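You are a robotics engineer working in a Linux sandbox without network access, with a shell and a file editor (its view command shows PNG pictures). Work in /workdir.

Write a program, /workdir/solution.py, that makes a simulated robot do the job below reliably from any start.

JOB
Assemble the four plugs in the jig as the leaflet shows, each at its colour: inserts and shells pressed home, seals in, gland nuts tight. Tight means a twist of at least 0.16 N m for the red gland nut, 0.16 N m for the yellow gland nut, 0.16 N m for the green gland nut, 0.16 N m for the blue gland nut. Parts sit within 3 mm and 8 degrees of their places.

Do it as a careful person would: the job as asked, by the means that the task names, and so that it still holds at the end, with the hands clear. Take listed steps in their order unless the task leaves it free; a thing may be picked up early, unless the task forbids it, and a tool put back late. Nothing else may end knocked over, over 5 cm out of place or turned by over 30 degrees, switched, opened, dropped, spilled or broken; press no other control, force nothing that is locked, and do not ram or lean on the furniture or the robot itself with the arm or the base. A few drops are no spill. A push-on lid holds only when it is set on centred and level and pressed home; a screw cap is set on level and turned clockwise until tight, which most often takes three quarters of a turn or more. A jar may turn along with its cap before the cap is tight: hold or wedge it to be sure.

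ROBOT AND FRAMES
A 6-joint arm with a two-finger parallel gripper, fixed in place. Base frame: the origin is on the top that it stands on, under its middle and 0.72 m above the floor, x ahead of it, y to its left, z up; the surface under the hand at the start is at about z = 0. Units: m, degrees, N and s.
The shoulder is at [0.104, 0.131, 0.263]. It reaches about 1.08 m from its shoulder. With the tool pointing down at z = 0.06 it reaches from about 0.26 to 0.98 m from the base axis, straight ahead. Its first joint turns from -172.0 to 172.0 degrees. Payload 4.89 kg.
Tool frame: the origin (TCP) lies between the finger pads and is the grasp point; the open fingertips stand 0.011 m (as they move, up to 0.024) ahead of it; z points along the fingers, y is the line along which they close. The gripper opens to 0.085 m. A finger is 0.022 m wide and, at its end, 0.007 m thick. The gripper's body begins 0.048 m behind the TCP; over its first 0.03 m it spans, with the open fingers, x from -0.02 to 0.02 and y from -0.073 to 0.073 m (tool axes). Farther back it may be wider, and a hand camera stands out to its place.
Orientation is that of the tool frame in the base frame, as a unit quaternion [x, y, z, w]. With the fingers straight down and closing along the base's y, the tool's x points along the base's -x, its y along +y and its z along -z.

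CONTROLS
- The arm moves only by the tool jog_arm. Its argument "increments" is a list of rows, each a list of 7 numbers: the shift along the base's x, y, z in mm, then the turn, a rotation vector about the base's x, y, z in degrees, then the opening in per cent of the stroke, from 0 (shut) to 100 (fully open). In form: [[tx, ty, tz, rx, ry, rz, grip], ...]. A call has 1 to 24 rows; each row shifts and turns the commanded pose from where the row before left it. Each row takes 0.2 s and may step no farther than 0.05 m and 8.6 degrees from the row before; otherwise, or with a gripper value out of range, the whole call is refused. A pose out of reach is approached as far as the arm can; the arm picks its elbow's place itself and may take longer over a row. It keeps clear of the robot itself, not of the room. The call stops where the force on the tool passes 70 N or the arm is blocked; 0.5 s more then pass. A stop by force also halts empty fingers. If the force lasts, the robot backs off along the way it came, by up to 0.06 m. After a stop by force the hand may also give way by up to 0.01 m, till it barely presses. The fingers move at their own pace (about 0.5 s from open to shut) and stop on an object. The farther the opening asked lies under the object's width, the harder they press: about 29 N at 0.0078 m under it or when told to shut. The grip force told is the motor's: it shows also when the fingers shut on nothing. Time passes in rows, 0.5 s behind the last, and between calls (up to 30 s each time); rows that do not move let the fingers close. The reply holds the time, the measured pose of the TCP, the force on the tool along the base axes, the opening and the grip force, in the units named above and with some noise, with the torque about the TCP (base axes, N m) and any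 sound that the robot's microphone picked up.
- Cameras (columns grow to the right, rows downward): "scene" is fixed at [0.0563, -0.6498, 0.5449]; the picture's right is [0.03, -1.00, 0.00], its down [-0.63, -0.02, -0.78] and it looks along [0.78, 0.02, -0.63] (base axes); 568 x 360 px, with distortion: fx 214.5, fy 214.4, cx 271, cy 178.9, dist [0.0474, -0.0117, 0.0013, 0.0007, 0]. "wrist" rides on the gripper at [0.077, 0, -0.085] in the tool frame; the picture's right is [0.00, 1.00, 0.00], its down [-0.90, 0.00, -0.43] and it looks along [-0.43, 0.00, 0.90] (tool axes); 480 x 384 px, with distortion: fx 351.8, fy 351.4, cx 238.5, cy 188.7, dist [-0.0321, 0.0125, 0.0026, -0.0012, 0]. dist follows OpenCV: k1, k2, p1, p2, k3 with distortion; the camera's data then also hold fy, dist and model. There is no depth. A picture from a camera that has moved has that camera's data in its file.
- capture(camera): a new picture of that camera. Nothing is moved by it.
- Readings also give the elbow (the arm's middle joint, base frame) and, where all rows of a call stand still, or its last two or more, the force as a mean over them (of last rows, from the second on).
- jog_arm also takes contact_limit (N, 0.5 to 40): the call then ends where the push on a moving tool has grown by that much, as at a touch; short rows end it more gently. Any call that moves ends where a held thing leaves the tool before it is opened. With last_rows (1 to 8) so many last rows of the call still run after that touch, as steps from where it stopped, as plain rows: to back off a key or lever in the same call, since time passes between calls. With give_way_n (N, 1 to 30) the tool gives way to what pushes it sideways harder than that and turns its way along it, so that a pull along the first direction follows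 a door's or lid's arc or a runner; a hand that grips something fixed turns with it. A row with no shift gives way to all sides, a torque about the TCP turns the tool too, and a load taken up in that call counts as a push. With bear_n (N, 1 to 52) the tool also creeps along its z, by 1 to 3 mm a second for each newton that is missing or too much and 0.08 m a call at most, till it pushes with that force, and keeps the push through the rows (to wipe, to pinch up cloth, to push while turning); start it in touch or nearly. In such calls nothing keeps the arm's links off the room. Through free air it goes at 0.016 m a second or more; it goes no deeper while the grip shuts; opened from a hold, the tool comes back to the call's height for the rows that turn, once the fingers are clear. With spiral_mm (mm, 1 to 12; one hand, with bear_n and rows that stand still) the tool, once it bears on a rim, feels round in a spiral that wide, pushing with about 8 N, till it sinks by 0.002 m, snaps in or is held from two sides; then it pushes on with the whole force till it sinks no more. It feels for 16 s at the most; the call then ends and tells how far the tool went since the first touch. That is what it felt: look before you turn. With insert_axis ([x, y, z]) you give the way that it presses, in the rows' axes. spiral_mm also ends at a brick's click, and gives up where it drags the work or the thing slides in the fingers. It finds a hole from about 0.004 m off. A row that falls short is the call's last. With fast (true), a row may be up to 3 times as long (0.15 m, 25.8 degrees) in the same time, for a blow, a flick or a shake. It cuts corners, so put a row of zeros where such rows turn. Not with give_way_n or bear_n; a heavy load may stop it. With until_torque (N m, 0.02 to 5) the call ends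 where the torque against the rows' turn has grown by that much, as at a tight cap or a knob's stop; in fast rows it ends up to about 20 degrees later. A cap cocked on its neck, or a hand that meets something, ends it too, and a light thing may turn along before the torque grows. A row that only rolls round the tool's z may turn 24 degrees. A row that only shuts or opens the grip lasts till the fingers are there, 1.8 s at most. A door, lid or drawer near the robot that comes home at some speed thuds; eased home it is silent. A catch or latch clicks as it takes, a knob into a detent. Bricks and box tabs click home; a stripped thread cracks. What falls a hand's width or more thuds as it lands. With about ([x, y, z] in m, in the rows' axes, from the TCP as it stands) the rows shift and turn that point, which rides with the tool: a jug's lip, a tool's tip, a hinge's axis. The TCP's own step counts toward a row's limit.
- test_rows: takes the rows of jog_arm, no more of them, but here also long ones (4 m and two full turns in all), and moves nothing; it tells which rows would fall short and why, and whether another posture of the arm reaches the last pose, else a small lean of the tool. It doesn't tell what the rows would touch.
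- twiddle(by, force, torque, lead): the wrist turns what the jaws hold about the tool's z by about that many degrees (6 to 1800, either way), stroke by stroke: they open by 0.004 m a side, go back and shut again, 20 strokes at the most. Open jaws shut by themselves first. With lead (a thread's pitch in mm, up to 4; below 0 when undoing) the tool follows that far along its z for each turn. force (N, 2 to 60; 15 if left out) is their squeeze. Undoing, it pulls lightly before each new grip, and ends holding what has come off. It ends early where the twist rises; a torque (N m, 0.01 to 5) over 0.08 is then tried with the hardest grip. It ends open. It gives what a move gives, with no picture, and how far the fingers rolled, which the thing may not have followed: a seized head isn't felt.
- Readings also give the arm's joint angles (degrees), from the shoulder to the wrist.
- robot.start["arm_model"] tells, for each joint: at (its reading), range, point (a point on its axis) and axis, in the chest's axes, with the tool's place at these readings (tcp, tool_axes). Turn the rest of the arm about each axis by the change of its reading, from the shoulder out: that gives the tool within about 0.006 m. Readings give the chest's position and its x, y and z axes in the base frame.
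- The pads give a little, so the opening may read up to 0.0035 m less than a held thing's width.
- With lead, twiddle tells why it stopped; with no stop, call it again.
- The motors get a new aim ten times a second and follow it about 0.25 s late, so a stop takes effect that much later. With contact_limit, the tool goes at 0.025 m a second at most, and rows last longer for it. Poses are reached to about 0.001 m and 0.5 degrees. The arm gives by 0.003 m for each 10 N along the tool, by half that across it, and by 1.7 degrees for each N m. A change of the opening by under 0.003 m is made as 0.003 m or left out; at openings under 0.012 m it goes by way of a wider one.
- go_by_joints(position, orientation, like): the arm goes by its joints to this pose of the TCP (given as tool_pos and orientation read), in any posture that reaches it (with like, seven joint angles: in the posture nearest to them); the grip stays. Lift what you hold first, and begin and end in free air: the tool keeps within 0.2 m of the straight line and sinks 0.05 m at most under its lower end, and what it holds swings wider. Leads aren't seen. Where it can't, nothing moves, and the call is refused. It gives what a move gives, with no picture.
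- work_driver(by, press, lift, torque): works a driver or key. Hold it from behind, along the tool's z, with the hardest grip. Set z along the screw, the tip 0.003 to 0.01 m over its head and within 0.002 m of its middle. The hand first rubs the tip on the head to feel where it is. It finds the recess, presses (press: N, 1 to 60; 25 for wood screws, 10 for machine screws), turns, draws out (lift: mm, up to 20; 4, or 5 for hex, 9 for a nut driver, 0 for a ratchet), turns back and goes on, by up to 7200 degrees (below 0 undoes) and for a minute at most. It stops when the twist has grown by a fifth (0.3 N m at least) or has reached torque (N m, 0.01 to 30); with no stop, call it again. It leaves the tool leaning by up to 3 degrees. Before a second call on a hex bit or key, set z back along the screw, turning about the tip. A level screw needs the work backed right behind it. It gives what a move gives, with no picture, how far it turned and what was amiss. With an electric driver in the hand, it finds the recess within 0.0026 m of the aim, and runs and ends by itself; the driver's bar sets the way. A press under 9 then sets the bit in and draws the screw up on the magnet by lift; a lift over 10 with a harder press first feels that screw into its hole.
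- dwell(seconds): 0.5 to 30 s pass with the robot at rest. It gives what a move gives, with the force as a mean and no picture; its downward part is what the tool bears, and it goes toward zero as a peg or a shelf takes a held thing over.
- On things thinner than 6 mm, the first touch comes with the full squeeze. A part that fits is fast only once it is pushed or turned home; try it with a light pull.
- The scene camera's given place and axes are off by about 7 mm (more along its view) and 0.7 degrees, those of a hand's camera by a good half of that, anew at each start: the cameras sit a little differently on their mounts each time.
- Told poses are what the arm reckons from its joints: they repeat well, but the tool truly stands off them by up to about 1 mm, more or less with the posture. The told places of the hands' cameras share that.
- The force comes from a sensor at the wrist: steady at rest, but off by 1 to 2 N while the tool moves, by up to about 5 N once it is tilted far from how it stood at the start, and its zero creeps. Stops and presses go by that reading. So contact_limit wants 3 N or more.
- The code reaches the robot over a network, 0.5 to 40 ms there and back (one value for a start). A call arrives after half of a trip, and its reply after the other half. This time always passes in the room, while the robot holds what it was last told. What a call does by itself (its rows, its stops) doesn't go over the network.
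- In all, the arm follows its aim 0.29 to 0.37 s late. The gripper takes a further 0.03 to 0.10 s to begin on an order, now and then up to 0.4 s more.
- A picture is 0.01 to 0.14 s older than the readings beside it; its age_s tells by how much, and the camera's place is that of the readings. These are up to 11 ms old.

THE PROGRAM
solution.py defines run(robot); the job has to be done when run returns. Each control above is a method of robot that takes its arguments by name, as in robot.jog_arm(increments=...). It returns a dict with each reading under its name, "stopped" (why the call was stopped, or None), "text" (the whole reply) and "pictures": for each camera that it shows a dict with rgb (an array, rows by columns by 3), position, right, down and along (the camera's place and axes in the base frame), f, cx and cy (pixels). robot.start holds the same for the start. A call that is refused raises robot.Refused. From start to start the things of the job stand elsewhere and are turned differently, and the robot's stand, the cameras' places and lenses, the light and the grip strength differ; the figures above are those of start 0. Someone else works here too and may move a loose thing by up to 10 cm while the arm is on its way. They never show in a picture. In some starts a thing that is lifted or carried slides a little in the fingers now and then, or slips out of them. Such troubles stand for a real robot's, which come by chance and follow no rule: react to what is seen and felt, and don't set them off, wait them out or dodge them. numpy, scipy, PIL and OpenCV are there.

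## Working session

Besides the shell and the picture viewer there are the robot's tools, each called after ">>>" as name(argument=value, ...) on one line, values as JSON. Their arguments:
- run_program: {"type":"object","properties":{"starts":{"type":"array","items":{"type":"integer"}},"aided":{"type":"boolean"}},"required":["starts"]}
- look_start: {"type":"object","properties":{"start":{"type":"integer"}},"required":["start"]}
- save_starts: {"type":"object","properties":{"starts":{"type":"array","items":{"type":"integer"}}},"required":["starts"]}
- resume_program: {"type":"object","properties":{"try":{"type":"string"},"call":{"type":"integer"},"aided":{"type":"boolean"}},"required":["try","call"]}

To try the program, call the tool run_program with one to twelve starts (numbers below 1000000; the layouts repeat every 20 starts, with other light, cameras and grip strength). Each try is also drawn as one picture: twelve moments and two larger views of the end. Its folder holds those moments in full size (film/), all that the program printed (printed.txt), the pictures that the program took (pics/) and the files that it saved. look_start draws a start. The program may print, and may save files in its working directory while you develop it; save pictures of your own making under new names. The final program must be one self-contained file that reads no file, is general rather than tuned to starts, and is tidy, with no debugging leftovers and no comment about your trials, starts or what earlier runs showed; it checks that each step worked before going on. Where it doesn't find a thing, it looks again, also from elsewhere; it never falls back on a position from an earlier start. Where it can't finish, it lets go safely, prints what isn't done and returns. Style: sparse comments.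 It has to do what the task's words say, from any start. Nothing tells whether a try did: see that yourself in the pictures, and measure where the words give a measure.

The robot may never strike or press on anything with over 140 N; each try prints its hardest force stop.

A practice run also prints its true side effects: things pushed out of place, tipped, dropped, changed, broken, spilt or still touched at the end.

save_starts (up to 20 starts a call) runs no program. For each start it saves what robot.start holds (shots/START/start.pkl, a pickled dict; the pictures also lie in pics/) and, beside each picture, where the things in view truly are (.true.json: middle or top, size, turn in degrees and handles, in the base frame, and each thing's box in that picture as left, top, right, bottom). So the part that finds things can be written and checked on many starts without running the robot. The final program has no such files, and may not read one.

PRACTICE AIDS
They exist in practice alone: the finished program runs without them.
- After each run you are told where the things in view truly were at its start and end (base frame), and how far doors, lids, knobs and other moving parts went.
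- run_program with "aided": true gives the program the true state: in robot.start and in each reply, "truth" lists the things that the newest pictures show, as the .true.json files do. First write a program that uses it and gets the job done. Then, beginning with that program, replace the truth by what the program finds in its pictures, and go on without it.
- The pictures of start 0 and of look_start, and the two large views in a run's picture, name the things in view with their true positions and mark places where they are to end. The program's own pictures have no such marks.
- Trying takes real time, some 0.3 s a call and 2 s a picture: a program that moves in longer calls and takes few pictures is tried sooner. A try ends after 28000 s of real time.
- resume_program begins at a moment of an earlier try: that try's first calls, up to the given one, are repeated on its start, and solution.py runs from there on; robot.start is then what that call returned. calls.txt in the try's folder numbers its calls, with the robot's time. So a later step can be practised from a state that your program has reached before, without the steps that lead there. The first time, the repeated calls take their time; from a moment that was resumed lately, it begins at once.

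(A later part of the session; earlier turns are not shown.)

```bash
cd /workdir && cat src/80_handling.py
```

```text
# ---------------------------------------------------------------- handling one part

STIFFNESS = 2.7
SAFE_HEIGHT = 55.0
FULL_SQUEEZE = 9.0
# Above its place on the plug: where a part begins to enter, and how far short of it it may stop.
ENTRY = {INSERT: 19.0, SHELL: 22.0, SEAL: 7.5, NUT: 18.3}
SLACK = {INSERT: 4.0, SHELL: 4.0, SEAL: 2.5, NUT: 3.0}
SEARCH = np.r_[[np.zeros(3)], 1.5 * RADIALS[::6], 2.5 * RADIALS[3::6]]


class Handler:
    """Picks a part up, carries it, and sets it down or fits it."""

    def __init__(self, stock):
        self.stock, self.pilot = stock, stock.pilot
        self.arm, self.bench = stock.pilot.arm, stock.bench
        self.width, self.contact = 0.0, np.zeros(3)
        self.full_grip = 30.0

    def way_out(self, tool, part, gap, height):
        """The pose above a grasp from which the hand comes in and to which it takes the part; None if there is no room."""
        lowest = tool.to_world(hand_points(gap))[:, 2].min()
        points = np.r_[hand_points(gap), tool.to_local(part.hull()[::4] + 3 * UP)]
        upward = unit(UP - tool.R[:, 1] * tool.R[2, 1])
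        for way in (upward, unit(upward - tool.axis), -tool.axis):
            above = tool.shifted(way * max(height - lowest, 25) / way[2])
            R, p = stack(straight(tool, above, 6))
            if self.bench.room(R, p, hand_points(gap), part).min() > 1 and from_base(points @ tool.R.T + p[:, None]).min() > 2:
                return above
        return None

    def opening_for(self, tool, part, width):
        room = self.bench.room(tool.R, tool.p, hand_points(width + FINGER_PLAY), part)
        return width + FINGER_PLAY + 2 * np.clip(room - 3, 0, 3)

    def reach(self, part, planner):
        """Brings the open hand over a part; returns the grasp, or None if there is no room for one."""
        arm, pilot = self.arm, self.pilot
        for tool, self.width, self.contact in planner.picks(arm.aim):
            gap = self.opening_for(tool, part, self.width)
            above = self.way_out(tool, part, gap, max(SAFE_HEIGHT, part.hull()[:, 2].max() + 10))
            if above and pilot.go(above, gap) and arm.can_follow(straight(above, tool, 10)):
                return tool
        return None

    def strokes(self, part):
        """Ways to push a part from behind or roll it from above with the shut fingers: (merit, start pose, direction, whether it rolls)."""
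        bench, hull, hand = self.bench, part.hull(), hand_points(0)
        middle, low, top = part.pose.to_world(part.shape.middle) * [1, 1, 0], hull[:, 2].min(), hull[:, 2].max()
        body = np.c_[hull[::3, :2], np.maximum(hull[::3, 2], low + 5)]
        homeward = unit(bench.work_spot(part) - middle)
        for way, rolling in itertools.product(RADIALS, (False, True)):
            if rolling and (abs(way @ part.pose.axis) > 0.4 or abs(part.pose.axis[2]) > 0.6):
                continue
            if bench.clearance(body + way * np.array([8, 20, 35])[:, None, None], part).min() < -0.7:
                continue
            gain = bench.clearance(middle + way * (20 if rolling else 35) + np.outer([low + 5, 45, 80], UP), part).clip(0, 60).mean()
            azimuth, lean, spin = np.r_[grid([0], [0], range(0, 360, 90)), grid(range(0, 360, 45), (25, 45), range(0, 360, 90))].T
            R = rot_z(bearing(way) + azimuth) @ rot_y(lean) @ rot_z(spin) @ TOOL_DOWN
            points = hand @ R.transpose(0, 2, 1)
            lowest = points[..., 2:] < points[..., 2:].min(1, keepdims=True) + 0.1
            p = middle + (top if rolling else low + 4) * UP - (points * lowest).sum(1) / lowest.sum(1)
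            if not rolling:
                points += p[:, None]
                p -= (np.where(points[..., 2] < top + 8, points @ way, -np.inf).max(1, keepdims=True) - (hull @ way).min() + 3) * way
            room = bench.room(R[:, None], p[:, None] + np.outer((0, 15, 30, 45), way), hand, part).min(1)
            merit = gain + 6 * way @ homeward + np.minimum(room, 6) - lean / 8 - effort(self.arm.aim, R, p)
            yield from ((merit[i], Pose(R[i], p[i]), way, rolling) for i in np.argsort(np.where(room > 1, -merit, np.inf))[:2] if room[i] > 1)

    def nudge(self, part):
        """Moves a part that cannot be gripped towards free room."""
        arm = self.arm
        for _, start, way, rolling in sorted(self.strokes(part), key=first, reverse=True)[:14]:
            end = start.shifted((26 if rolling else 45) * way - 0.5 * rolling * UP)
            above, beyond = (self.way_out(pose, part, 0.0, 90) for pose in (start, end))
            if above and beyond and self.pilot.go(above, 0.0) and arm.can_follow([start, end, beyond]):
                arm.line(start.shifted(-3 * rolling * UP), 10, contact_limit=4)
                arm.line(arm.aim.shifted(end.p - start.p), 5, contact_limit=10)
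                arm.line(beyond, 15)
                self.stock.put(part, part.pose.shifted((15 if rolling else 36) * way))
                return
        raise Trouble(f"there is no room to take the {part}")

    def pick(self, part, tool):
        arm, pilot = self.arm, self.pilot
        above, gap = arm.aim, arm.asked_gap
        arrived = arm.line(tool, 10, contact_limit=6) or np.linalg.norm(arm.pose.p - tool.p) < 2
        if arrived:
            arm.set_gap(self.width - FULL_SQUEEZE)
        if not (arrived and self.is_holding()):
            part.failed_grasps.append(tool)
            arm.set_gap(gap)
            arm.line(above, 15)
            raise Trouble(f"the fingers did not close on the {part}" if arrived else f"the fingers met something on the way to the {part}")
        if part.shape is not SEAL:
            self.full_grip = arm.reply["grasp_force"]
        in_hand = arm.pose.inverse() @ part.pose
        square = from_rotvec(np.degrees(np.cross(in_hand.axis, unit(in_hand.axis * [1, 0, 1]))))
        pilot.held, pilot.in_hand = part, Pose(square @ in_hand.R, (self.contact + square @ (in_hand.p - self.contact)) * [1, 0, 1])
        self.bench.carved[self.bench.round_about(part)] = 0
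        self.stock.put(part, None)
        if not arm.line(above, 12):
            raise Trouble(f"could not lift the {part}")

    def is_holding(self):
        return self.width - 3 < self.arm.gap < self.width + 2 and self.arm.reply["grasp_force"] > 8

    def check_hold(self):
        """Looks at the part in the fingers; tells how far it has slid."""
        part, before = self.pilot.held, self.pilot.in_hand
        if not self.is_holding():
            raise Trouble(f"the {part} slipped out")
        view = self.arm.picture(mask_fingers=False)
        tool, shape = view.tool, part.shape

        def fitted(pose, freedom):
            pose = fit_edges(shape, pose, [view], freedom, tool.R, 1.0)
            if shape is INSERT:
                pose = fit_edges(shape, pose, [view], [0, 0, 0, 0, 0, 4], pose.R, 1.0, shape.solids[1:])
            return likeness(shape, part.colour, pose, [view]), pose

        results = [fitted(tool @ before, [0.3, 0.15, 0.5, 0, 0.5, 0])]
        if results[0][0] < SURE or np.linalg.norm(tool.to_local(results[0][1].p) - before.p) > 0.8:
            # One picture cannot tell the depth of so small a thing as the seal, so that is only followed along the fingers.
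            play = float(shape is not SEAL)
            shifts = grid(np.arange(-6, 7) * play, [0], np.arange(-8, 11)) @ tool.R.T
            for swing_by in np.unique(np.array([0, -8, 8, -16, 16, -26, 26]) * play):
                R = rot_y(swing_by)
                pose = tool @ Pose(R @ before.R, self.contact + R @ (before.p - self.contact))
                quality, pose = fitted(slide(shape, part.colour, pose, [view], shifts), [2 * play, 0.15, 3, 0, 5 * play, 0])
                results.append((quality - 0.03, pose))
        quality, pose = max(results, key=first)
        if quality < (0.3 if shape is SEAL else 0.45):
            raise Trouble(f"cannot tell how the {part} sits in the fingers")
        self.pilot.in_hand = tool.inverse() @ pose
        return np.abs(self.pilot.in_hand.to_world(shape.hull) - before.to_world(shape.hull)).max()

    def carry(self, planner):
        """Brings the part over its next place; returns that place and whether it is the station."""
        arm, pilot, part = self.arm, self.pilot, self.pilot.held
        self.check_hold()
        for _ in range(4):
            for place, is_home in planner.puts(arm.aim, pilot.in_hand, self.width):
                tool = self.tool_for(place)
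                drop = place.to_world(part.shape.hull)[:, 2].min()
                above = tool.shifted((ENTRY[part.shape] + 12 if is_home else SAFE_HEIGHT - drop) * UP)
                if pilot.go(above) and arm.can_follow(straight(above, tool, 10)):
                    break
            else:
                raise Trouble(f"found no place for the {part}")
            if self.check_hold() < 2:
                return place, is_home
        raise Trouble(f"the {part} keeps sliding in the fingers")

    def tool_for(self, place):
        """The tool's pose that puts the held part there; nearly upright counts as upright."""
        tool = place @ self.pilot.in_hand.inverse()
        if slant(-tool.axis) < 1.5:
            R = rot_z(bearing(tool.R[:, 1]) - 90) @ TOOL_DOWN
            tool = Pose(R, place.p - R @ self.pilot.in_hand.p)
        return tool

    def let_go(self, lift):
        arm, pilot, part = self.arm, self.pilot, self.pilot.held
        pose = arm.pose @ pilot.in_hand
        arm.set_gap(self.opening_for(arm.aim, part, self.width))
        pilot.held = None
        self.stock.put(part, pose)
        arm.line(arm.aim.shifted(lift * unit(UP - arm.aim.R[:, 1] * arm.aim.R[2, 1])), 15)

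    def set_down(self, place):
        arm = self.arm
        tool = self.tool_for(place)
        if arm.line(tool.shifted(12 * UP), 10, contact_limit=6):
            arm.line(tool.shifted(-3 * UP), 2, contact_limit=3)
        self.let_go(SAFE_HEIGHT)

    def put_away(self):
        """Sets the held part down on a free spot, however it sits in the fingers."""
        arm, pilot = self.arm, self.pilot
        spot, points = self.bench.work_spot(pilot.held), pilot.outline(arm.gap)
        for R in [arm.aim.R, *(rot_z(np.arange(0, 360, 90)) @ TOOL_DOWN)]:
            lowest = (points @ R.T)[:, 2].min()
            if pilot.go(Pose(R, spot - R @ pilot.in_hand.p * [1, 1, 0] + (30 - lowest) * UP)):
                break
        arm.lift(-5 - arm.aim.to_world(points)[:, 2].min(), 10, contact_limit=4)
        self.let_go(SAFE_HEIGHT)

    def give_way(self, rest, push, pivot=None):
        """One step towards bearing down with this force and none sideways; with a pivot, none about that either."""
        arm = self.arm
        aim, load = arm.aim, arm.load - rest
        side = np.linalg.norm(load[:2])
        down = np.clip((push - load[2]) / STIFFNESS, -2, 2.2 * ramp(side - 0.3 * load[2], 5, 1.5))
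        aim = aim.shifted(np.r_[unit(load[:2]) * min(side / 4, 0.6) * ramp(side, 0.5, 1), -down])
        if pivot is not None:
            twist = load[3] - np.cross(pivot - aim.p, load[:3])[2] / 1000
            R = rot_z(0.6 * np.sign(twist) * ramp(abs(twist), 0.025, 0.08))
            aim = Pose(R @ aim.R, pivot + R @ (aim.p - pivot))
        return arm.follow([aim])

    def push(self, rest, force, on_slope=False):
        """Presses straight down till a snap is heard, the force is reached or the fingers slide; then eases off."""
        arm = self.arm
        start, height, snaps = arm.aim, arm.pose.p[2], arm.snaps
        for _ in range(14):
            if on_slope:
                # Asking for a little less than the slope has wedged the fingers to would make them open and shut again.
                arm.asked_gap = arm.gap
            if (arm.snaps > snaps and not arm.popped) or (arm.load - rest)[2] > force or arm.pose.p[2] < height - 4:
                break
            self.give_way(rest, force + 2)
        arm.follow([Pose(start.R, np.r_[start.p[:2], arm.aim.p[2] + max((arm.load - rest)[2] - 1, 0) / STIFFNESS])] * 2)

    def feed(self, rest, floor):
        """Works the held part down till it stalls; tells whether that is at this height of the tool."""
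        arm, shape = self.arm, self.pilot.held.shape
        lowest, stalled = arm.pose.p[2], 0
        while self.is_holding() and lowest > floor - 1.5 and stalled < (2 if lowest < floor + SLACK[shape] else 8):
            self.give_way(rest, 4 if shape is NUT else 7, (arm.aim @ self.pilot.in_hand).p if shape is INSERT else None)
            lowest, stalled = (arm.pose.p[2], 0) if arm.pose.p[2] < lowest - 0.3 else (lowest, stalled + 1)
        return lowest < floor + SLACK[shape]

    def fit(self, place):
        """Lowers the held part onto its plug, and pushes it home where the grasp allows."""
        arm, part = self.arm, self.pilot.held
        shape, tool = part.shape, self.tool_for(place)
        foot = self.pilot.in_hand.to_world(-shape.half_height * UP)
        entry = ENTRY[shape] - (place.p[2] - self.bench.jig.p[2] - HOME_HEIGHT[shape])
        for offset in SEARCH:
            arm.line(tool.shifted(offset + (entry + 9) * UP), 10)
            for height in (6.5, 4.5, 3):
                arm.steer(foot, tool.to_world(foot) + offset + (entry + height) * UP)
            rest = arm.load
            arm.lift(-entry - 3, 3, contact_limit=4)
            if self.feed(rest, tool.p[2]) or not self.is_holding():
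                break
            arm.lift(tool.p[2] + entry + 3 - arm.pose.p[2], 4)
        else:
            arm.lift(10)
            raise Trouble(f"the {part} does not go in")
        if self.is_holding():
            firm = shape is SHELL or (shape is INSERT and slant(-tool.axis) < 25 and self.width < INSERT.width - 2)
            self.push(rest, 26 if firm else 0)

    def press(self, part, force):
        """Presses on a part with the shut fingertips; tells how far its top then stands above its place."""
        arm = self.arm
        spins = bearing(self.bench.jig.R[:, 0]) + np.arange(0, 360, 180 if part.shape is INSERT else 30)
        R = rot_z(spins) @ TOOL_DOWN
        touch = part.centre + (part.shape.half_height + fingertip(0)) * UP
        if not any(self.pilot.go(Pose(R[i], touch + 25 * UP), 0.0) for i in np.argsort(effort(arm.aim, R, touch))):
            raise Trouble(f"found no way to press the {part}")
        arm.set_gap(0.0)
        rest, above = arm.load, arm.aim
        if not arm.lift(-30, 3, contact_limit=4):
            self.push(rest, force if arm.pose.p[2] < touch[2] + 10 else 8)
        height = arm.pose.p[2] - touch[2]
        arm.line(above, 15)
        return height


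# ---------------------------------------------------------------- screwing a nut on

PITCH, STROKE = 2.0, 165.0
NUT_GAP, SHOULDER_GAP, RUNNING_GRIP = 38.0, 30.0, 19.0
SEATED, TIGHT, WANTED_TWIST = 0.1, 0.19, 0.28


class Wrench:
    """Turns a nut that sits on its plug, in strokes of the last joint."""

    def __init__(self, handler, nut):
        self.handler, self.arm, self.nut = handler, handler.arm, nut
        self.rest = self.arm.load
        self.axis = nut.centre[:2]

    def come_in(self):
        arm = self.arm
        p = self.nut.centre + (fingertip(NUT.width) - 5) * UP
        if not self.handler.pilot.go(Pose(rolled(-UP, p, -STROKE), p + 28 * UP), NUT_GAP):
            raise Trouble(f"found no way to the {self.nut}")
        if not arm.lift(-28, 10, contact_limit=5):
            raise Trouble(f"the fingers met something on the way to the {self.nut}")

    def grip(self, force):
        self.arm.set_gap(NUT.width - 7.8 * min(force / self.handler.full_grip, 1.1))
        if abs(self.arm.gap - NUT.width) > 2.5:
            raise Trouble(f"the fingers did not close on the {self.nut}")

    def take_hold(self):
        arm = self.arm
        for _ in range(2):
            arm.steer(np.zeros(3), np.r_[self.axis, arm.pose.p[2]])
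        self.rest = arm.load
        self.grip(RUNNING_GRIP)

    def roll(self, degrees, pitch, **options):
        start = self.arm.aim
        angles = np.linspace(0, degrees, int(np.ceil(abs(degrees) / 20)) + 1)[1:]
        return self.arm.follow([Pose(start.R @ rot_z(angle), start.p - pitch * angle / 360 * UP) for angle in angles], **options)

    def swing_back(self, to):
        self.arm.set_gap(NUT_GAP)
        self.roll(to - self.arm.roll, 0)
        self.take_hold()

    def reseat(self):
        """Pushes the plug back home by its shell's shoulder, with a fingertip on each side of the nut."""
        arm, back = self.arm, self.arm.aim
        arm.set_gap(NUT_GAP)
        arm.steer(np.zeros(3), np.r_[self.axis, arm.pose.p[2]])
        arm.set_gap(SHOULDER_GAP)
        rest, level = arm.load, self.handler.bench.jig.p[2] + HOME_HEIGHT[SHELL] + 4 + fingertip(SHOULDER_GAP)
        arm.lift(level - arm.aim.p[2], 4, contact_limit=4)
        self.handler.push(rest, 26, on_slope=True)
        arm.popped = 0
        arm.set_gap(NUT_GAP + 4)
        arm.line(back, 10)

    def relax(self):
        """Eases the load on the plug, and sees to it if it has popped."""
        if self.arm.popped:
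            self.reseat()
            self.take_hold()
        for _ in range(3):
            load = self.arm.load - self.rest
            if np.linalg.norm(load[:2]) > 2 or not -1 < load[2] < 4:
                self.handler.give_way(self.rest, 1)

    @property
    def twist(self):
        return (self.arm.load - self.rest)[3]

    def run_down(self):
        """Turns till the twist rises; tells whether it did."""
        arm = self.arm
        self.take_hold()
        for _ in range(6):
            places = []
            for _ in range(3):
                self.relax()
                places.append(arm.pose.p[:2])
                if not self.roll(2 * STROKE / 3, PITCH, until_torque=SEATED) or self.twist > SEATED:
                    return True
            self.axis = np.mean(places, 0)
            self.swing_back(-STROKE)
        return False

    def wring(self):
        """Twists the seated nut with a firm grip; returns the twist reached."""
        if self.arm.roll > STROKE - 80:
            self.swing_back(0)
        self.relax()
        self.grip(34)
        twists = [0.0]
        while max(twists) < WANTED_TWIST and self.arm.roll < STROKE and len(twists) < 40 and sum(twist > TIGHT for twist in twists) < 8:
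            self.roll(4 if max(twists) < 0.12 else 2, PITCH)
            twists.append(self.twist)
        return max(twists)

    def tighten(self, in_doubt):
        """Returns the twist reached. Where it is in doubt that the shell is home, that is seen to first."""
        self.come_in()
        if in_doubt or self.arm.popped:
            self.reseat()
        twist = self.wring() if self.run_down() else 0.0
        self.arm.set_gap(NUT_GAP)
        self.arm.lift(28, 10)
        return twist
```

```bash
cd /workdir && cat src/90_job.py; cat tmp/exp052.py | tail -70
```

```text
# ---------------------------------------------------------------- the job

STEPS = (INSERT, SHELL, SEAL, NUT)
LOOKOUTS = (-75, -50, -25, 0, 25, 50)


def lookout(heading):
    """A pose close to the arm's base, clear of the bench's furnishings, from which the hand's camera looks outwards."""
    return Pose(rot_z(heading), SHOULDER * [1, 1, 0]) @ Pose(rot_y(-15) @ TOOL_DOWN, [340, 0, 290])


class Job:
    def __init__(self, robot):
        self.arm = Arm(robot)
        self.pilot = self.bench = self.stock = self.handler = None
        self.stations, self.levels = {}, [-0.4]
        self.done = {colour: 0 for colour in COLOURS}
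        self.mishaps = (Trouble, robot.Refused, ValueError, cv2.error)

    def jig_guesses(self):
        """Draws the hand in and looks round; yields sure finds at once, doubtful ones last."""
        arm, doubtful = self.arm, []
        start = np.clip(bearing(arm.aim.p - SHOULDER), LOOKOUTS[0] + 5, LOOKOUTS[-1])
        arm.follow(swing(arm.aim, Pose(rolled(-UP, lookout(start).p, arm.roll), lookout(start).p)))
        for heading in sorted(LOOKOUTS, key=lambda heading: abs(heading - start)):
            arm.follow(swing(arm.aim, lookout(heading)))
            for score, jig in spot_jig(arm.picture(), SHOULDER + 600 * rot_z(heading)[:, 0], 450, 5)[:1]:
                if score > 0.72:
                    yield jig
                if score > 0.35:
                    doubtful.append((score, heading, jig))
        for _, heading, jig in sorted(doubtful, key=first, reverse=True):
            arm.follow(swing(arm.aim, lookout(heading)))
            yield jig

    def measure_jig(self, jig):
        """Looks at the jig from all round; that also tells how the hand's camera truly sits."""
        arm = self.arm
        self.pilot = Pilot(arm, Bench(jig))
        view = self.pilot.look(jig.p, 330, azimuth=bearing(jig.R[:, 1]))
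        found = spot_jig(view, jig.p, 300, 3) if view else []
        if not found:
            raise Trouble("the jig is not there")
        jig = self.pilot.bench.jig = found[0][1]
        arm.bench_tint = view.bench_tint
        views, heading = [view], bearing(-arm.aim.R[:, 0]) + arm.roll
        for roll, slant_wanted in [(-135, 22), (-80, 42), (-45, 22), (45, 22), (90, 42), (135, 22)][::-1 if arm.roll > 0 else 1]:
            views += filter(None, [self.pilot.look(jig.p, 270, slant_wanted, heading - roll)])
        jig, arm.mount = calibrate(views, jig, arm.mount)
        return jig, views

    def get_ready(self):
        for guess in self.jig_guesses():
            try:
                jig, views = self.measure_jig(guess)
                break
            except self.mishaps as trouble:
                print(f"Looking for the jig again: {trouble}.")
        else:
            raise Trouble("the jig was not found")
        self.bench = self.pilot.bench = Bench(jig)
        self.bench.carve(views)
        self.stations = {colour: jig @ Pose(np.eye(3), [STATIONS[i], 0, 0]) for colour, i in station_colours(views, jig).items()}
        self.stock = Stock(self.pilot)
        self.handler = Handler(self.stock)
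        self.attempt(self.stock.take, views)

    def count_as_on(self, part, colour, R):
        part.station = colour
        self.stock.put(part, Pose(R, self.stations[colour].p + HOME_HEIGHT[part.shape] * UP))

    def choose(self, shape, colour):
        """The part that goes on a plug next, or is on it already."""
        stock = self.stock
        fitting = [part for part in stock.parts if part.shape is shape and part.colour in (colour, "black") and part.station in (None, colour)]
        if set(stock.missing()) - stock.unfound or all(part.pose is None for part in fitting):
            stock.take()
        found = [part for part in fitting if part.pose is not None]
        if not found:
            # It may have slipped onto its plug; whether it has is felt next.
            self.count_as_on(fitting[0], colour, self.stations[colour].R)
            return fitting[0]
        return min(found, key=lambda part: (part.station is None, part.tries, np.linalg.norm(part.centre - self.stations[colour].p)))

    def move_on(self, part, colour):
        """Takes a part one stage nearer to its plug; tells whether it snapped home there."""
        handler = self.handler
        self.stock.locate(part)
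        if self.bench.is_wedged(part):
            raise Trouble(f"the {part} is wedged in the block")
        planner = Planner(self.bench, part, self.stations[colour])
        grasp = handler.reach(part, planner)
        if grasp is None:
            part.failed_grasps.clear()
            handler.nudge(part)
            return False
        if self.stock.has_moved(part, self.arm.picture()):
            raise Trouble(f"the {part} has moved")
        handler.pick(part, grasp)
        place, is_home = handler.carry(planner)
        if not is_home:
            part.rests.append(place)
            handler.set_down(place)
            return False
        snaps = self.arm.snaps
        handler.fit(place)
        handler.let_go(ENTRY[part.shape] + 15)
        self.count_as_on(part, colour, place.R)
        return self.arm.snaps == snaps + 1 and not self.arm.popped and part.shape in (INSERT, SHELL)

    def feel(self, part, force, highest):
        """Presses on a part of a plug; returns how far above its place it stands, going by the parts that were felt to be home."""
        level = self.handler.press(part, force)
        height = level - np.median(self.levels)
        if abs(height) < 1.5:
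            self.levels.append(level)
        if not -2.2 < height < highest:
            part.station = None
            self.stock.put(part, None)
            raise Trouble(f"the {part} does not sit on its plug")
        return height

    def take_off(self, part, height):
        """Lifts a part that sits askew off its plug, for a fresh start."""
        self.stock.put(part, part.pose.shifted(height * UP))
        planner, part.station = Planner(self.bench, part, self.stations[part.station]), None
        grasp = self.handler.reach(part, planner)
        if grasp is not None:
            self.handler.pick(part, grasp)

    def fasten(self, nut):
        arm, height, home, in_doubt = self.arm, RISES[NUT][0], nut.pose, False
        for _ in range(5):
            self.stock.put(nut, home.shifted(height * UP))
            twist = self.attempt(Wrench(self.handler, nut).tighten, in_doubt) or 0.0
            self.stock.put(nut, home)
            snaps = arm.snaps
            height = self.feel(nut, 22 if twist > TIGHT else 8, 11)
            in_doubt = twist <= TIGHT or height > 1.4
            if not in_doubt and arm.snaps == snaps and not arm.popped:
                return
        raise Trouble(f"the {nut} does not come tight")

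    def install(self, shape, colour):
        part, snapped = self.choose(shape, colour), False
        part.tries += 1
        for _ in range(5):
            if part.station is None:
                snapped = self.move_on(part, colour)
        if part.station is None:
            raise Trouble(f"could not bring the {part} to its plug")
        if shape is NUT:
            self.fasten(part)
        elif not snapped:
            height = self.feel(part, 12 if shape is SEAL else 32, 25)
            if height > 1.5:
                self.take_off(part, height)
                raise Trouble(f"the {part} did not go home")
        self.done[colour] += 1

    def attempt(self, step, *arguments):
        try:
            return step(*arguments)
        except self.mishaps as trouble:
            print(f"Trouble: {trouble}.")
            self.recover()
            return None

    def recover(self):
        """Gets the hand empty and into free air."""
        arm, pilot = self.arm, self.pilot
        for _ in range(3):
            if pilot.held and self.handler.is_holding():
                arm.lift(15, 10, contact_limit=10)
                with contextlib.suppress(*self.mishaps):
                    self.handler.put_away()
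        pilot.held = None
        arm.set_gap(min(arm.gap + 8, FULL_GAP))
        lowest = arm.aim.to_world(hand_points(arm.gap))[:, 2].min()
        arm.lift(max(110 - lowest, 1), 10, contact_limit=12)

    def assemble(self):
        self.get_ready()
        for stage, shape in enumerate(STEPS):
            for colour in list(np.repeat(COLOURS, 2)) * 4:
                if self.done[colour] == stage:
                    self.attempt(self.install, shape, colour)
        self.arm.lift(60, 10, contact_limit=12)
        self.pilot.look(self.bench.jig.p + 50 * UP, 330, 8, bearing(self.bench.jig.R[:, 1]))


def run(robot):
    job = Job(robot)
    try:
        job.assemble()
    except job.mishaps as trouble:
        print(f"Stopped: {trouble}.")
    for colour, count in job.done.items():
        print(f"{colour} plug:", "not done: " + ", ".join(shape.name for shape in STEPS[count:]) if count < len(STEPS) else "assembled")
import sys; sys.path.insert(0,'/workdir')
from lib import *
from dev import *
def run(robot):
    spy=Spy(robot)
    st=dict(robot.start); st['pictures']=spy.capture(camera='wrist')['pictures']; spy.start=st
    arm=Arm(spy); rest=np.zeros(4)
    def truth(tag):
        r=spy.capture(camera='wrist'); T={t['name']:t for t in r['truth']}; t=T.get('yellow pin insert'); b=T.get('slotted block')
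        cv2.imwrite(f'e_{spy.n:03d}.jpg',r['pictures']['wrist']['rgb'][:,:,::-1])
        load=arm.load-rest; c=np.array(t['centre'])*1000
        tw=load[3]-np.cross(c-arm.pose.p,load[:3])[2]/1000
        say('TRUTH',spy.n,tag,c,t['yaw'],t['tilt'],'block',b and (np.array(b['centre'])*1000,b['yaw'],b['tilt']),'F',load[:3],'tw %.2f'%tw,'gap',round(arm.gap,1)); return t
    t=truth('start'); c=np.array(t['centre'])*1000
    R1=rot_z(355)@TOOL_DOWN@rot_y(22)
    contact=np.array([0,0,fingertip(31)-3.2]); tool=Pose(R1,c+9*UP-R1@contact)
    arm.asked_gap=42
    arm.follow(swing(arm.aim,tool.shifted(30*UP))); arm.anchor(); arm.line(tool,10,contact_limit=5); rest=arm.load
    arm.set_gap(20); truth('gripped')
    arm.lift(2); truth('lifted')
    home=Pose(rot_z(1),[241,-256,12]); berth=Pose(rot_z(0),[271,-360,12]); inward=np.array([0,-1.,0])
    grasp=home.inverse()@arm.aim; inh=arm.aim.to_local(c+2*UP)
    mid=Pose(rot_z(0),[241,-345,12])
    way=straight(home,mid,10,4)+straight(mid,berth.shifted(-10*inward),10,4)
    assert arm.can_follow([p@grasp for p in way])
    arm.follow([p@grasp for p in way],contact_limit=15); truth('near'); rest=arm.load*[1,1,0,1]+rest*[0,0,1,0]
    arm.line(arm.aim.shifted(25*inward),2,contact_limit=8); truth('touch')
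    start=arm.aim; pivot=start.to_world(inh); advance=0
    def pose(psi,rise):
        R=rot_z(psi); return Pose(R@start.R,pivot+R@(start.p-pivot)+advance*inward+rise*UP)
    for k in range(100):
        rise=min(2+0.35*k,22)
        advance+=np.clip((7+(arm.load-rest)[:3]@inward)/8,-1,1)
        if advance>7: break
        arm.follow([pose(-1.5+7*s,rise) for s in [0,-1,-1,0,1,1]*4])
        if k%4==0 or advance>3.5: truth(f'rise {rise:.1f} adv {advance:.1f}')
    arm.follow([pose(-1.5,rise+5)]*2); truth('end')
```

```bash
cd /workdir && ls runs/052_start12 runs/048_start12 runs/049_start12 runs/050_start12 runs/051_start12 runs/058_start12 | head -120; cat runs/052_start12/log.txt | cut -c1-220 | head -50; cat dev.py | head -90
```

```text
runs/048_start12:
calls.txt
e_004.jpg
e_009.jpg
e_011.jpg
e_013.jpg
e_015.jpg
e_017.jpg
e_019.jpg
e_021.jpg
e_023.jpg
e_025.jpg
e_027.jpg
e_029.jpg
e_031.jpg
e_033.jpg
e_035.jpg
e_037.jpg
e_039.jpg
e_041.jpg
e_043.jpg
e_047.jpg
film
film.png
log.txt
pics
printed.txt
shots.pkl
solution.py

runs/049_start12:
calls.txt
e_274.jpg
e_276.jpg
e_278.jpg
e_280.jpg
e_282.jpg
e_284.jpg
e_286.jpg
e_288.jpg
e_290.jpg
e_292.jpg
e_294.jpg
e_296.jpg
e_298.jpg
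e_300.jpg
e_302.jpg
e_304.jpg
e_306.jpg
e_308.jpg
e_310.jpg
e_312.jpg
e_314.jpg
e_316.jpg
e_318.jpg
e_320.jpg
e_322.jpg
e_324.jpg
e_326.jpg
e_328.jpg
e_330.jpg
e_332.jpg
e_334.jpg
e_336.jpg
e_338.jpg
film
film.png
hold_0068.jpg
hold_0072.jpg
hold_0128.jpg
hold_0132.jpg
hold_0168.jpg
hold_0172.jpg
hold_0362.jpg
hold_0388.jpg
hold_0393.jpg
hold_0397.jpg
hold_0584.jpg
hold_0589.jpg
hold_0593.jpg
hold_0597.jpg
hold_0602.jpg
hold_0813.jpg
hold_0818.jpg
hold_0823.jpg
log.txt
meta2.pkl
pics
printed.txt
shots.pkl
solution.py

runs/050_start12:
calls.txt
e_002.jpg
e_008.jpg
e_010.jpg
e_014.jpg
e_016.jpg
e_018.jpg
e_020.jpg
e_022.jpg
e_024.jpg
e_026.jpg
e_028.jpg
e_030.jpg
e_032.jpg
e_034.jpg
e_036.jpg
e_038.jpg
e_040.jpg
e_042.jpg
e_044.jpg
e_046.jpg
e_048.jpg
e_050.jpg
e_052.jpg
e_054.jpg
e_056.jpg
e_058.jpg
1 capture 
2 capture 
TRUTH 2 start [ 208. -202.   28.] 93.0 0 block None F [-0.3 -0.3  1.4] tw -0.04 gap 43.5
3 t=264 jog 24  [ 215.5 -203.2   85.7] F [-0.7, -0.1, 0.7] T [0.0, -0.15, -0.04] gap 43.5 0.0 j6 -42.5 
4 t=265 jog 2  [ 216.4 -202.9   85.6] F [-0.8, -0.6, 0.8] T [0.07, -0.18, -0.07] gap 43.5 0.0 j6 -58.5 
5 t=266 go_ 0  [ 215.4 -202.4   85.7] F [-0.7, -0.6, 0.9] T [0.06, -0.17, -0.06] gap 43.5 0.0 j6 -58.5 
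6 t=268 jog 4 {'contact_limit': 5} [ 215.5 -202.4   55.5] F [-0.9, -0.6, 1.2] T [0.06, -0.21, -0.05] gap 43.5 0.0 j6 -58.5 
7 t=269 jog 2  [ 215.7 -202.3   55.7] F [-1.0, -1.1, 0.7] T [0.09, -0.24, -0.08] gap 30.8 30.0 j6 -58.0 
8 capture 
TRUTH 8 gripped [ 208. -201.   28.] 93.0 1 block None F [-0.1 -0.5 -0.5] tw -0.03 gap 30.8
9 t=270 jog 1  [ 215.5 -202.2   57. ] F [-0.4, -0.1, -1.5] T [0.11, -0.08, -0.04] gap 30.8 30.3 j6 -58.0 
10 capture 
TRUTH 10 lifted [ 208. -201.   29.] 93.0 1 block None F [ 0.5  0.5 -2.7] tw 0.01 gap 30.8
12 t=275 jog 13 {'contact_limit': 15} [ 246.5 -295.4   57.2] F [-0.6, -0.6, -1.6] T [0.18, -0.08, -0.07] gap 30.8 30.7 j6 -59.1 
13 capture 
TRUTH 13 near [ 239. -294.   29.] 92.0 1 block None F [ 0.3  0.  -2.8] tw -0.02 gap 30.8
14 t=278 jog 13 {'contact_limit': 8} [ 246.2 -307.    57.1] F [-0.3, 0.8, -0.3] T [-0.01, -0.15, -0.08] gap 30.8 29.9 j6 -60.0 stopped in row 10: the force on the tool changed by as much as was asked; the commanded pose 
15 capture 
TRUTH 15 touch [ 239. -306.   29.] 92.0 2 block None F [ 0.3  1.4 -1.5] tw 0.00 gap 30.8
16 t=283 jog 24  [ 245.8 -305.7   59. ] F [-2.8, 5.1, -0.1] T [0.21, -0.09, -0.4] gap 30.5 29.9 j6 -64.1 
17 capture 
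TRUTH 17 rise 2.0 adv 0.7 [ 239. -305.   31.] 99.0 1 block None F [-2.2  5.7 -1.3] tw -0.29 gap 30.5
18 t=289 jog 24  [ 245.7 -305.9   59.5] F [-1.8, 4.0, -0.2] T [0.23, 0.01, -0.37] gap 30.5 29.7 j6 -64.3 
19 t=294 jog 24  [ 245.3 -305.9   59.4] F [-2.0, 5.5, -0.5] T [0.28, -0.09, -0.41] gap 30.5 29.5 j6 -64.4 
20 t=300 jog 24  [ 245.  -306.6   59.9] F [-3.3, 5.6, 0.3] T [0.18, -0.17, -0.46] gap 30.5 29.5 j6 -64.1 
21 t=305 jog 24  [ 244.9 -306.4   60.3] F [-2.8, 5.9, -0.4] T [0.18, -0.12, -0.41] gap 30.5 29.8 j6 -64.2 
22 capture 
TRUTH 22 rise 3.4 adv 1.4 [ 237. -306.   32.] 97.0 3 block None F [-2.2  6.5 -1.6] tw -0.29 gap 30.5
23 t=311 jog 24  [ 245.8 -306.6   60.6] F [-2.2, 5.6, -0.7] T [0.26, -0.11, -0.41] gap 30.5 30.2 j6 -63.9 
24 t=316 jog 24  [ 245.8 -306.5   61. ] F [-2.5, 6.2, 0.4] T [0.24, -0.1, -0.42] gap 30.5 30.0 j6 -64.1 
25 t=322 jog 24  [ 245.5 -306.8   60.8] F [-3.3, 5.3, 0.2] T [0.23, -0.16, -0.47] gap 30.8 29.9 j6 -64.0 
26 t=327 jog 24  [ 245.2 -306.5   61.8] F [-3.0, 5.5, -0.3] T [0.31, -0.16, -0.48] gap 30.5 29.8 j6 -64.3 
27 capture 
TRUTH 27 rise 4.8 adv 1.7 [ 237. -306.   33.] 97.0 3 block None F [-2.4  6.1 -1.5] tw -0.36 gap 30.5
28 t=333 jog 24  [ 245.9 -306.5   62. ] F [-2.8, 6.3, 0.1] T [0.26, -0.09, -0.48] gap 30.5 29.9 j6 -63.9 
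29 t=338 jog 24  [ 245.8 -306.6   62. ] F [-3.2, 7.3, 0.3] T [0.23, -0.08, -0.5] gap 30.8 30.1 j6 -64.1 
30 t=344 jog 24  [ 245.2 -306.6   62.4] F [-3.0, 6.3, 0.1] T [0.32, -0.16, -0.49] gap 30.5 29.9 j6 -64.1 
31 t=349 jog 24  [ 245.9 -306.5   62.8] F [-2.5, 6.2, -0.3] T [0.22, -0.09, -0.41] gap 30.5 29.9 j6 -63.9 
32 capture 
TRUTH 32 rise 6.2 adv 1.7 [ 237. -306.   34.] 97.0 3 block None F [-1.9  6.8 -1.5] tw -0.28 gap 30.5
33 t=355 jog 24  [ 245.5 -307.    62.9] F [-3.0, 6.7, -0.2] T [0.23, -0.05, -0.5] gap 30.8 29.7 j6 -63.9 
34 t=360 jog 24  [ 245.1 -306.9   63.5] F [-2.8, 6.9, -0.3] T [0.31, -0.06, -0.46] gap 30.5 29.8 j6 -64.2 
35 t=366 jog 24  [ 245.8 -306.7   63.5] F [-2.1, 5.6, -0.3] T [0.13, -0.13, -0.38] gap 30.5 29.7 j6 -64.2 
36 t=371 jog 24  [ 245.  -307.    64.5] F [-3.1, 6.5, -0.4] T [0.34, -0.13, -0.43] gap 30.5 29.7 j6 -64.2 
37 capture 
TRUTH 37 rise 7.6 adv 1.8 [ 236. -306.   35.] 97.0 3 block None F [-2.5  7.1 -1.6] tw -0.30 gap 30.5
38 t=377 jog 24  [ 245.4 -307.1   64.7] F [-2.0, 5.7, 0.0] T [0.26, -0.09, -0.41] gap 30.5 29.9 j6 -64.2 
39 t=382 jog 24  [ 245.7 -307.4   65.1] F [-3.2, 6.6, 1.2] T [0.26, -0.16, -0.5] gap 30.5 29.5 j6 -63.9 
40 t=388 jog 24  [ 245.5 -307.1   65. ] F [-3.1, 5.9, -0.4] T [0.3, -0.06, -0.49] gap 30.5 30.2 j6 -63.9 
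41 t=393 jog 24  [ 245.1 -307.6   65.7] F [-3.0, 6.5, 0.6] T [0.27, -0.1, -0.47] gap 30.5 29.9 j6 -64.0 
"""Development wrapper: logs what the program does."""
import sys,pickle,time,traceback
import numpy as np
np.set_printoptions(precision=1,suppress=True,linewidth=170)
LOG=None
def say(*a):
    global LOG
    if LOG is None: LOG=open('log.txt','w')
    print(*a,file=LOG,flush=True)
class Spy:
    def __init__(s,robot):
        s.r=robot; s.start=robot.start; s.Refused=robot.Refused; s.last=robot.start; s.n=0; s.f=open('shots.pkl','wb'); s.tag=''; s.t0=time.time(); s.truth=robot.start.get('truth')
    def __getattr__(s,name):
        def call(**k):
            s.n+=1
            try: r=getattr(s.r,name)(**k)
            except s.Refused as e: say(s.n,name,'REFUSED',e); raise
            if name=='capture':
                s.truth=r.get('truth',s.truth)
                pickle.dump(dict(n=s.n,tag=s.tag,pictures=r['pictures'],truth=r.get('truth'),**{q:s.last[q] for q in('tool_pos','orientation','opening')}),s.f); s.f.flush()
                say(s.n,'capture',s.tag)
            elif name=='test_rows':
                if 'would fall short' in r: say(s.n,'test_rows short:',str(r['would fall short'])[:200])
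            else:
                s.last=r
                std=('time','tool_pos','orientation','force','wrist_torque','opening','grasp_force','joint angles','elbow','joints allow','chest','mean force')
                ex=' / '.join(l for l in r['text'].split('\n') if not l.startswith(std))
                say(s.n,f"t={r['time']:.0f}",name[:3],len(k.get('increments',[])),{a:b for a,b in k.items() if a not in('increments','like','position','orientation')} or '',np.array(r['tool_pos'])*1000,'F',r['force'],'T',r['wrist_torque'],'gap',round(r['opening']*1000,1),r['grasp_force'],'j6',r['joint angles'][-1],ex[:250])
            return r
        return call
def load(path):
    out=[]
    with open(path,'rb') as f:
        while True:
            try: out.append(pickle.load(f))
            except EOFError: return out
def short(x):
    import lib
    if isinstance(x,lib.Pose):
        return f"<{x.p[0]:.1f} {x.p[1]:.1f} {x.p[2]:.1f} tilt {lib.slant(x.axis):.1f} x@{lib.bearing(x.R[:,0]):.0f}>"
    if isinstance(x,(float,np.floating)): return f"{x:.2f}"
    if isinstance(x,(lib.Part,str,bool,np.bool_,int)) or x is None: return str(x)
    if isinstance(x,lib.Shape): return x.name
    if isinstance(x,tuple): return '('+', '.join(short(y) for y in x)+')'
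    return '.'
def watch(lib,spy):
    """Logs entry and exit of the main steps."""
    import cv2,os
    def wrap(owner,name,after=None):
        f=getattr(owner,name,None)
        if f is None: return
        def g(*a,**k):
            spy.tag=name; say('>>',name,*[short(x) for x in a[1:]],'call',spy.n)
            try: r=f(*a,**k)
            except lib.Trouble as e:
                say('!!',name,e)
                if name in('carry',) and 'no place' in str(e): dump(a[0])
                raise
            except Exception:
                say('!!! EXC',name,traceback.format_exc()[-500:]); raise
            finally:
                if after:
                    try: after(*a)
                    except Exception as e: say('   (watch failed)',repr(e))
            if name=='reach' and (r is None or (lib.slant(a[1].pose.axis)>30 and a[1].rests)): dump(a[0],a[1])
            if r is not None and short(r)!='.': say('<<',name,short(r))
            return r
        setattr(owner,name,g)
    def dump(h,part=None):
        b=h.bench; P=lambda p:p and (p.R,p.p)
        pickle.dump(dict(leaflet=P(b.leaflet),leaflet_half=b.leaflet_half,jig=P(b.jig),block=P(b.block),carved=b.carved.astype('f2'),parts=[(P(p.pose),p.station) for p in b.parts],part=b.parts.index(part or h.pilot.held),aim=P(h.arm.aim),in_hand=P(h.pilot.in_hand),width=h.width,rests=[P(x) for x in (part or h.pilot.held).rests],tries=(part or h.pilot.held).tries),open(f'state_{spy.n}.pkl','wb')); say('== dumped',spy.n)
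    def truth_of(part,pose):
        key={'gland nut':'nut'}.get(part.shape.name,part.shape.name)
        ts=[t for t in spy.truth or [] if t['name'].endswith(key) and (key=='seal' or t['name'].startswith(part.colour))]
        if not ts or pose is None: return ''
        t=min(ts,key=lambda t:np.linalg.norm(np.array(t['centre'])*1000-pose.p))
        return f"err {pose.p-np.array(t['centre'])*1000} true tilt {t['tilt']}"+(f" dyaw {lib.wrap(lib.bearing(pose.R[:,0])-t['yaw'],180):.1f}" if key=='insert' and t['tilt']<10 else '')
    picture=lib.Arm.picture
    def keep(a,*x,**k): a.last_view=picture(a,*x,**k); return a.last_view
    lib.Arm.picture=keep
    def ready(j): P=lambda p:(p.R,p.p); pickle.dump(dict(jig=P(j.bench.jig),mount=P(j.arm.mount),told=P(j.arm.told_mount)),open('meta2.pkl','wb')); say('== leaflet',j.bench.frame.to_local(j.bench.leaflet.p),j.bench.leaflet_half)
    wrap(lib.Job,'get_ready',ready)
    def located(s,part): say('== located',part,short(part.pose),truth_of(part,part.pose))
    def held(s):
        v=s.arm.last_view; part=s.pilot.held; h=s.pilot.in_hand; pose=v.tool@h
        say('== in hand',h.p,f'lean {np.degrees(np.arctan2(h.axis[0],-h.axis[2])):.1f}',round(float(lib.likeness(part.shape,part.colour,pose,[v])),2),truth_of(part,pose))
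        im=np.ascontiguousarray(np.clip(v.rgb[:,:,::-1]*1.2,0,255).astype(np.uint8))
        for p in v.project(pose.to_world(part.shape.edges(pose.to_local(v.camera.p))[0])): cv2.circle(im,(int(p[0]*16),int(p[1]*16)),10,(255,255,255),-1,cv2.LINE_AA,4)
        cv2.imwrite(f'hold_{spy.n:04d}.jpg',im)
    def taken(s,*a):
```

```bash
cd /workdir && grep TRUTH runs/052_start12/log.txt | cut -c1-150 | tail -22; for r in 023 024 027 028; do echo "=== $r"; ls -d runs/${r}_* ; tail -n +8 runs/${r}_start12/solution.py | cut -c1-200 | head -40; done
```

```text
TRUTH 17 rise 2.0 adv 0.7 [ 239. -305.   31.] 99.0 1 block None F [-2.2  5.7 -1.3] tw -0.29 gap 30.5
TRUTH 22 rise 3.4 adv 1.4 [ 237. -306.   32.] 97.0 3 block None F [-2.2  6.5 -1.6] tw -0.29 gap 30.5
TRUTH 27 rise 4.8 adv 1.7 [ 237. -306.   33.] 97.0 3 block None F [-2.4  6.1 -1.5] tw -0.36 gap 30.5
TRUTH 32 rise 6.2 adv 1.7 [ 237. -306.   34.] 97.0 3 block None F [-1.9  6.8 -1.5] tw -0.28 gap 30.5
TRUTH 37 rise 7.6 adv 1.8 [ 236. -306.   35.] 97.0 3 block None F [-2.5  7.1 -1.6] tw -0.30 gap 30.5
TRUTH 42 rise 9.0 adv 1.9 [ 236. -306.   36.] 97.0 4 block None F [-2.4  7.1 -0.6] tw -0.34 gap 30.5
TRUTH 47 rise 10.4 adv 1.9 [ 236. -306.   37.] 98.0 5 block None F [-0.9  7.3 -1.9] tw -0.22 gap 30.5
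TRUTH 52 rise 11.8 adv 1.7 [ 236. -306.   38.] 98.0 5 block None F [-2.   6.  -1.2] tw -0.26 gap 30.5
TRUTH 57 rise 13.2 adv 1.8 [ 236. -306.   39.] 98.0 6 block None F [-2.   6.9 -1.2] tw -0.28 gap 30.5
TRUTH 62 rise 14.6 adv 2.1 [ 236. -306.   40.] 97.0 7 block None F [-2.9  7.4 -0.7] tw -0.32 gap 30.5
TRUTH 67 rise 16.0 adv 1.9 [ 236. -306.   41.] 98.0 7 block None F [-2.2  7.2 -0.9] tw -0.26 gap 30.5
TRUTH 72 rise 17.4 adv 1.9 [ 235. -306.   42.] 98.0 7 block None F [-1.4  8.2 -1. ] tw -0.23 gap 30.5
TRUTH 77 rise 18.8 adv 2.1 [ 236. -306.   44.] 98.0 8 block None F [-2.4  6.4 -1.6] tw -0.31 gap 30.5
TRUTH 82 rise 20.2 adv 2.4 [ 235. -307.   45.] 98.0 9 block None F [-2.3  6.7 -0.7] tw -0.33 gap 30.5
TRUTH 87 rise 21.6 adv 2.3 [ 235. -306.   45.] 98.0 10 block None F [-2.2  6.4 -0.8] tw -0.27 gap 30.5
TRUTH 92 rise 22.0 adv 2.1 [ 235. -306.   46.] 98.0 8 block None F [-1.4  8.4 -0.3] tw -0.23 gap 30.5
TRUTH 97 rise 22.0 adv 2.1 [ 229. -307.   40.] 88.0 5 block None F [-0.6  7.1 -0.4] tw 0.00 gap 25.1
TRUTH 102 rise 22.0 adv 3.7 [ 227. -305.   36.] 87.0 3 block None F [-0.2  0.3  0. ] tw 0.04 gap 18.9
TRUTH 104 rise 22.0 adv 4.6 [ 227. -305.   36.] 87.0 3 block None F [-0.1  0.2  0. ] tw 0.01 gap 18.9
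TRUTH 106 rise 22.0 adv 5.4 [ 227. -305.   36.] 87.0 3 block None F [-0.3  0.4 -0.2] tw 0.04 gap 18.9
TRUTH 108 rise 22.0 adv 6.3 [ 227. -305.   36.] 87.0 3 block None F [-0.1  0.3  0.1] tw 0.05 gap 18.9
TRUTH 110 end [ 227. -305.   36.] 87.0 3 block None F [-0.2  0.4 -0.1] tw 0.04 gap 18.9
=== 023
runs/023_start12
    def truth(tag):
        r=spy.capture(camera='wrist'); t=[t for t in r['truth'] if t['name']=='yellow pin insert'][0]
        cv2.imwrite(f'e_{spy.n:03d}.jpg',r['pictures']['wrist']['rgb'][:,:,::-1])
        print(tag,np.array(t['centre'])*1000,t['yaw'],t['tilt'],'load',arm.load,'T',arm.reply['wrist_torque'],'gap',round(arm.gap,1)); return t
    arm.set_gap(46); arm.lift(50,10)
    t=truth('start')
    for stroke in range(4):
        c=np.array(t['centre'])*1000; yaw=t['yaw']%180
        rim=c-0.6*UP; h=rim[2]-24.3; t0=15; s,co=np.sin(np.radians(t0)),np.cos(np.radians(t0))
        d=max(1.5,(h-18*s)/co); a=(h-d*co)/s; print('a,d',a,d)
        R0=rot_z(94+180+25)@TOOL_DOWN; R1=R0@rot_y(t0)
        contact=np.array([a-11,0,fingertip(37)-d])
        tool=Pose(R1,rim-R1@contact)
        arm.asked_gap=46
        arm.follow(swing(arm.aim,tool.shifted(40*UP))); arm.anchor()
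        arm.line(tool.shifted(2*UP),10,contact_limit=5); arm.line(tool.shifted(-4*UP),2,contact_limit=3)
        print('touch at',arm.pose.p[2]-tool.p[2])
        arm.line(Pose(R1,arm.pose.p+1.0*UP))
        arm.set_gap(28); truth('gripped')
        corner=np.array([-11,0,fingertip(37)]); z0=arm.aim.to_world(corner)[2]; xy=arm.aim.to_world(contact)
        for th in range(20,56,5):
            R=R0@rot_y(th); p=xy-R@contact; p[2]=z0-(R@corner)[2]
            arm.follow([Pose(R,p)])
            if th%10==5: truth(f'th {th}')
        arm.set_gap(46); arm.lift(40,10); arm.follow(swing(arm.aim,Pose(R1,arm.aim.p+25*UP)))
        t=truth('after')
        if t['centre'][2]>0.045 or t['tilt']>25: break
=== 024
runs/024_start12
    def truth(tag):
        r=spy.capture(camera='wrist'); t=[t for t in r['truth'] if t['name']=='yellow pin insert'][0]
        cv2.imwrite(f'e_{spy.n:03d}.jpg',r['pictures']['wrist']['rgb'][:,:,::-1])
        print(tag,np.array(t['centre'])*1000,t['yaw'],t['tilt'],'load',arm.load,'T',arm.reply['wrist_torque'],'gap',round(arm.gap,1)); return t
    arm.line(arm.aim.shifted([40,-20,0.5]),8)
    arm.set_gap(46); arm.lift(50,10)
    t=truth('dragged')
    c=np.array(t['centre'])*1000; yaw=t['yaw']%180
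    R0=rot_z(yaw+180)@TOOL_DOWN
    rim=c-0.6*UP; d=rim[2]-24
    contact=np.array([3,0,fingertip(37)-d])
    tool=Pose(R0,rim-R0@contact)
    arm.follow(swing(arm.aim,tool.shifted(35*UP))); arm.anchor()
    arm.line(tool.shifted(2*UP),10,contact_limit=5); arm.line(tool.shifted(-4*UP),2,contact_limit=3)
    print('touch at',arm.pose.p[2]-tool.p[2],arm.load)
    arm.line(Pose(R0,arm.pose.p+0.8*UP))
    arm.set_gap(20); truth('gripped'); print(arm.reply['grasp_force'])
    corner=np.array([-11,0,fingertip(37)]); z0=arm.aim.to_world(corner)[2]; xy=arm.aim.to_world(contact)
    for th in range(5,46,5):
        R=R0@rot_y(th); p=xy-R@contact; p[2]=z0-(R@corner)[2]
        arm.follow([Pose(R,p)])
        if th%10==5: truth(f'th {th}')
    arm.set_gap(46); arm.lift(40,10); arm.follow(swing(arm.aim,Pose(R0,arm.aim.p+15*UP)))
    t=truth('after'); c=np.array(t['centre'])*1000
    arm.set_gap(0); touch=c+(22+fingertip(0))*UP
    arm.line(Pose(R0,touch+10*UP)); arm.lift(-14,2,contact_limit=3); z=arm.pose.p[2]; L=[]
    for k in range(16):
        arm.lift(-0.8); L.append((round(arm.pose.p[2]-z,1),arm.load[2]))
        if arm.load[2]>40: break
    print([(float(a),float(b)) for a,b in L]); truth('pushed')
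=== 027
runs/027_start12
    k=[0]
    def truth(tag):
        r=spy.capture(camera='wrist'); ts=[t for t in r['truth'] if t['name']=='yellow insert' or 'lock' in t['name'] or 'rack' in t['name']]
        print(tag,' '.join(f"{t['name'][-6:]}:{np.array(t['centre'])*1000}/{t['yaw']:.0f}/{t['tilt']}" for t in ts),'z',round(arm.pose.p[2],1),arm.load,arm.reply['wrist_torque'],round(arm.gap,1))
    def down():
        arm.lift(-20,1,contact_limit=3); arm.note(spy.dwell(seconds=1))
    start=arm.aim; truth('start')
    arm.lift(6,2); truth('up')
    for i in range(6): arm.note(spy.dwell(seconds=30))
    truth('dwelt'); down(); truth('down')
    arm.lift(6,2); a=arm.aim; c=np.array([208.2,-202.4,20+6.])
    def about(axis,deg): R=turn(axis,deg); return Pose(R@a.R,c+R@(a.p-c))
    for name,axis in(('pinline',[-0.07,1,0]),('wall',[1,0.07,0])):
        for i in range(3): arm.follow([about(axis,s) for s in(3,-3)*11]+[a])
        truth('rocked '+name)
    down(); truth('down')
=== 028
runs/028_start12
    def state(tag):
        arm.note(spy.dwell(seconds=1))
        print(tag,'z',round(arm.pose.p[2],1),arm.load,arm.reply['wrist_torque'],round(arm.gap,1))
    start=arm.aim; state('start'); c=np.array([208.2,-202.4,15.])
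    arm.lift(3,2); c+=3*UP
    for i in range(7):
        arm.lift(3,2); c+=3*UP; a=arm.aim; state('up')
        def about(axis,deg): R=turn(axis,deg); return Pose(R@a.R,c+R@(a.p-c))
        for i in range(2): arm.follow([about([-0.07,1,0],s) for s in(3.5,-3.5)*11]+[a])
        state('rocked')
    spy.capture(camera='wrist'); spy.capture(camera='scene')
```

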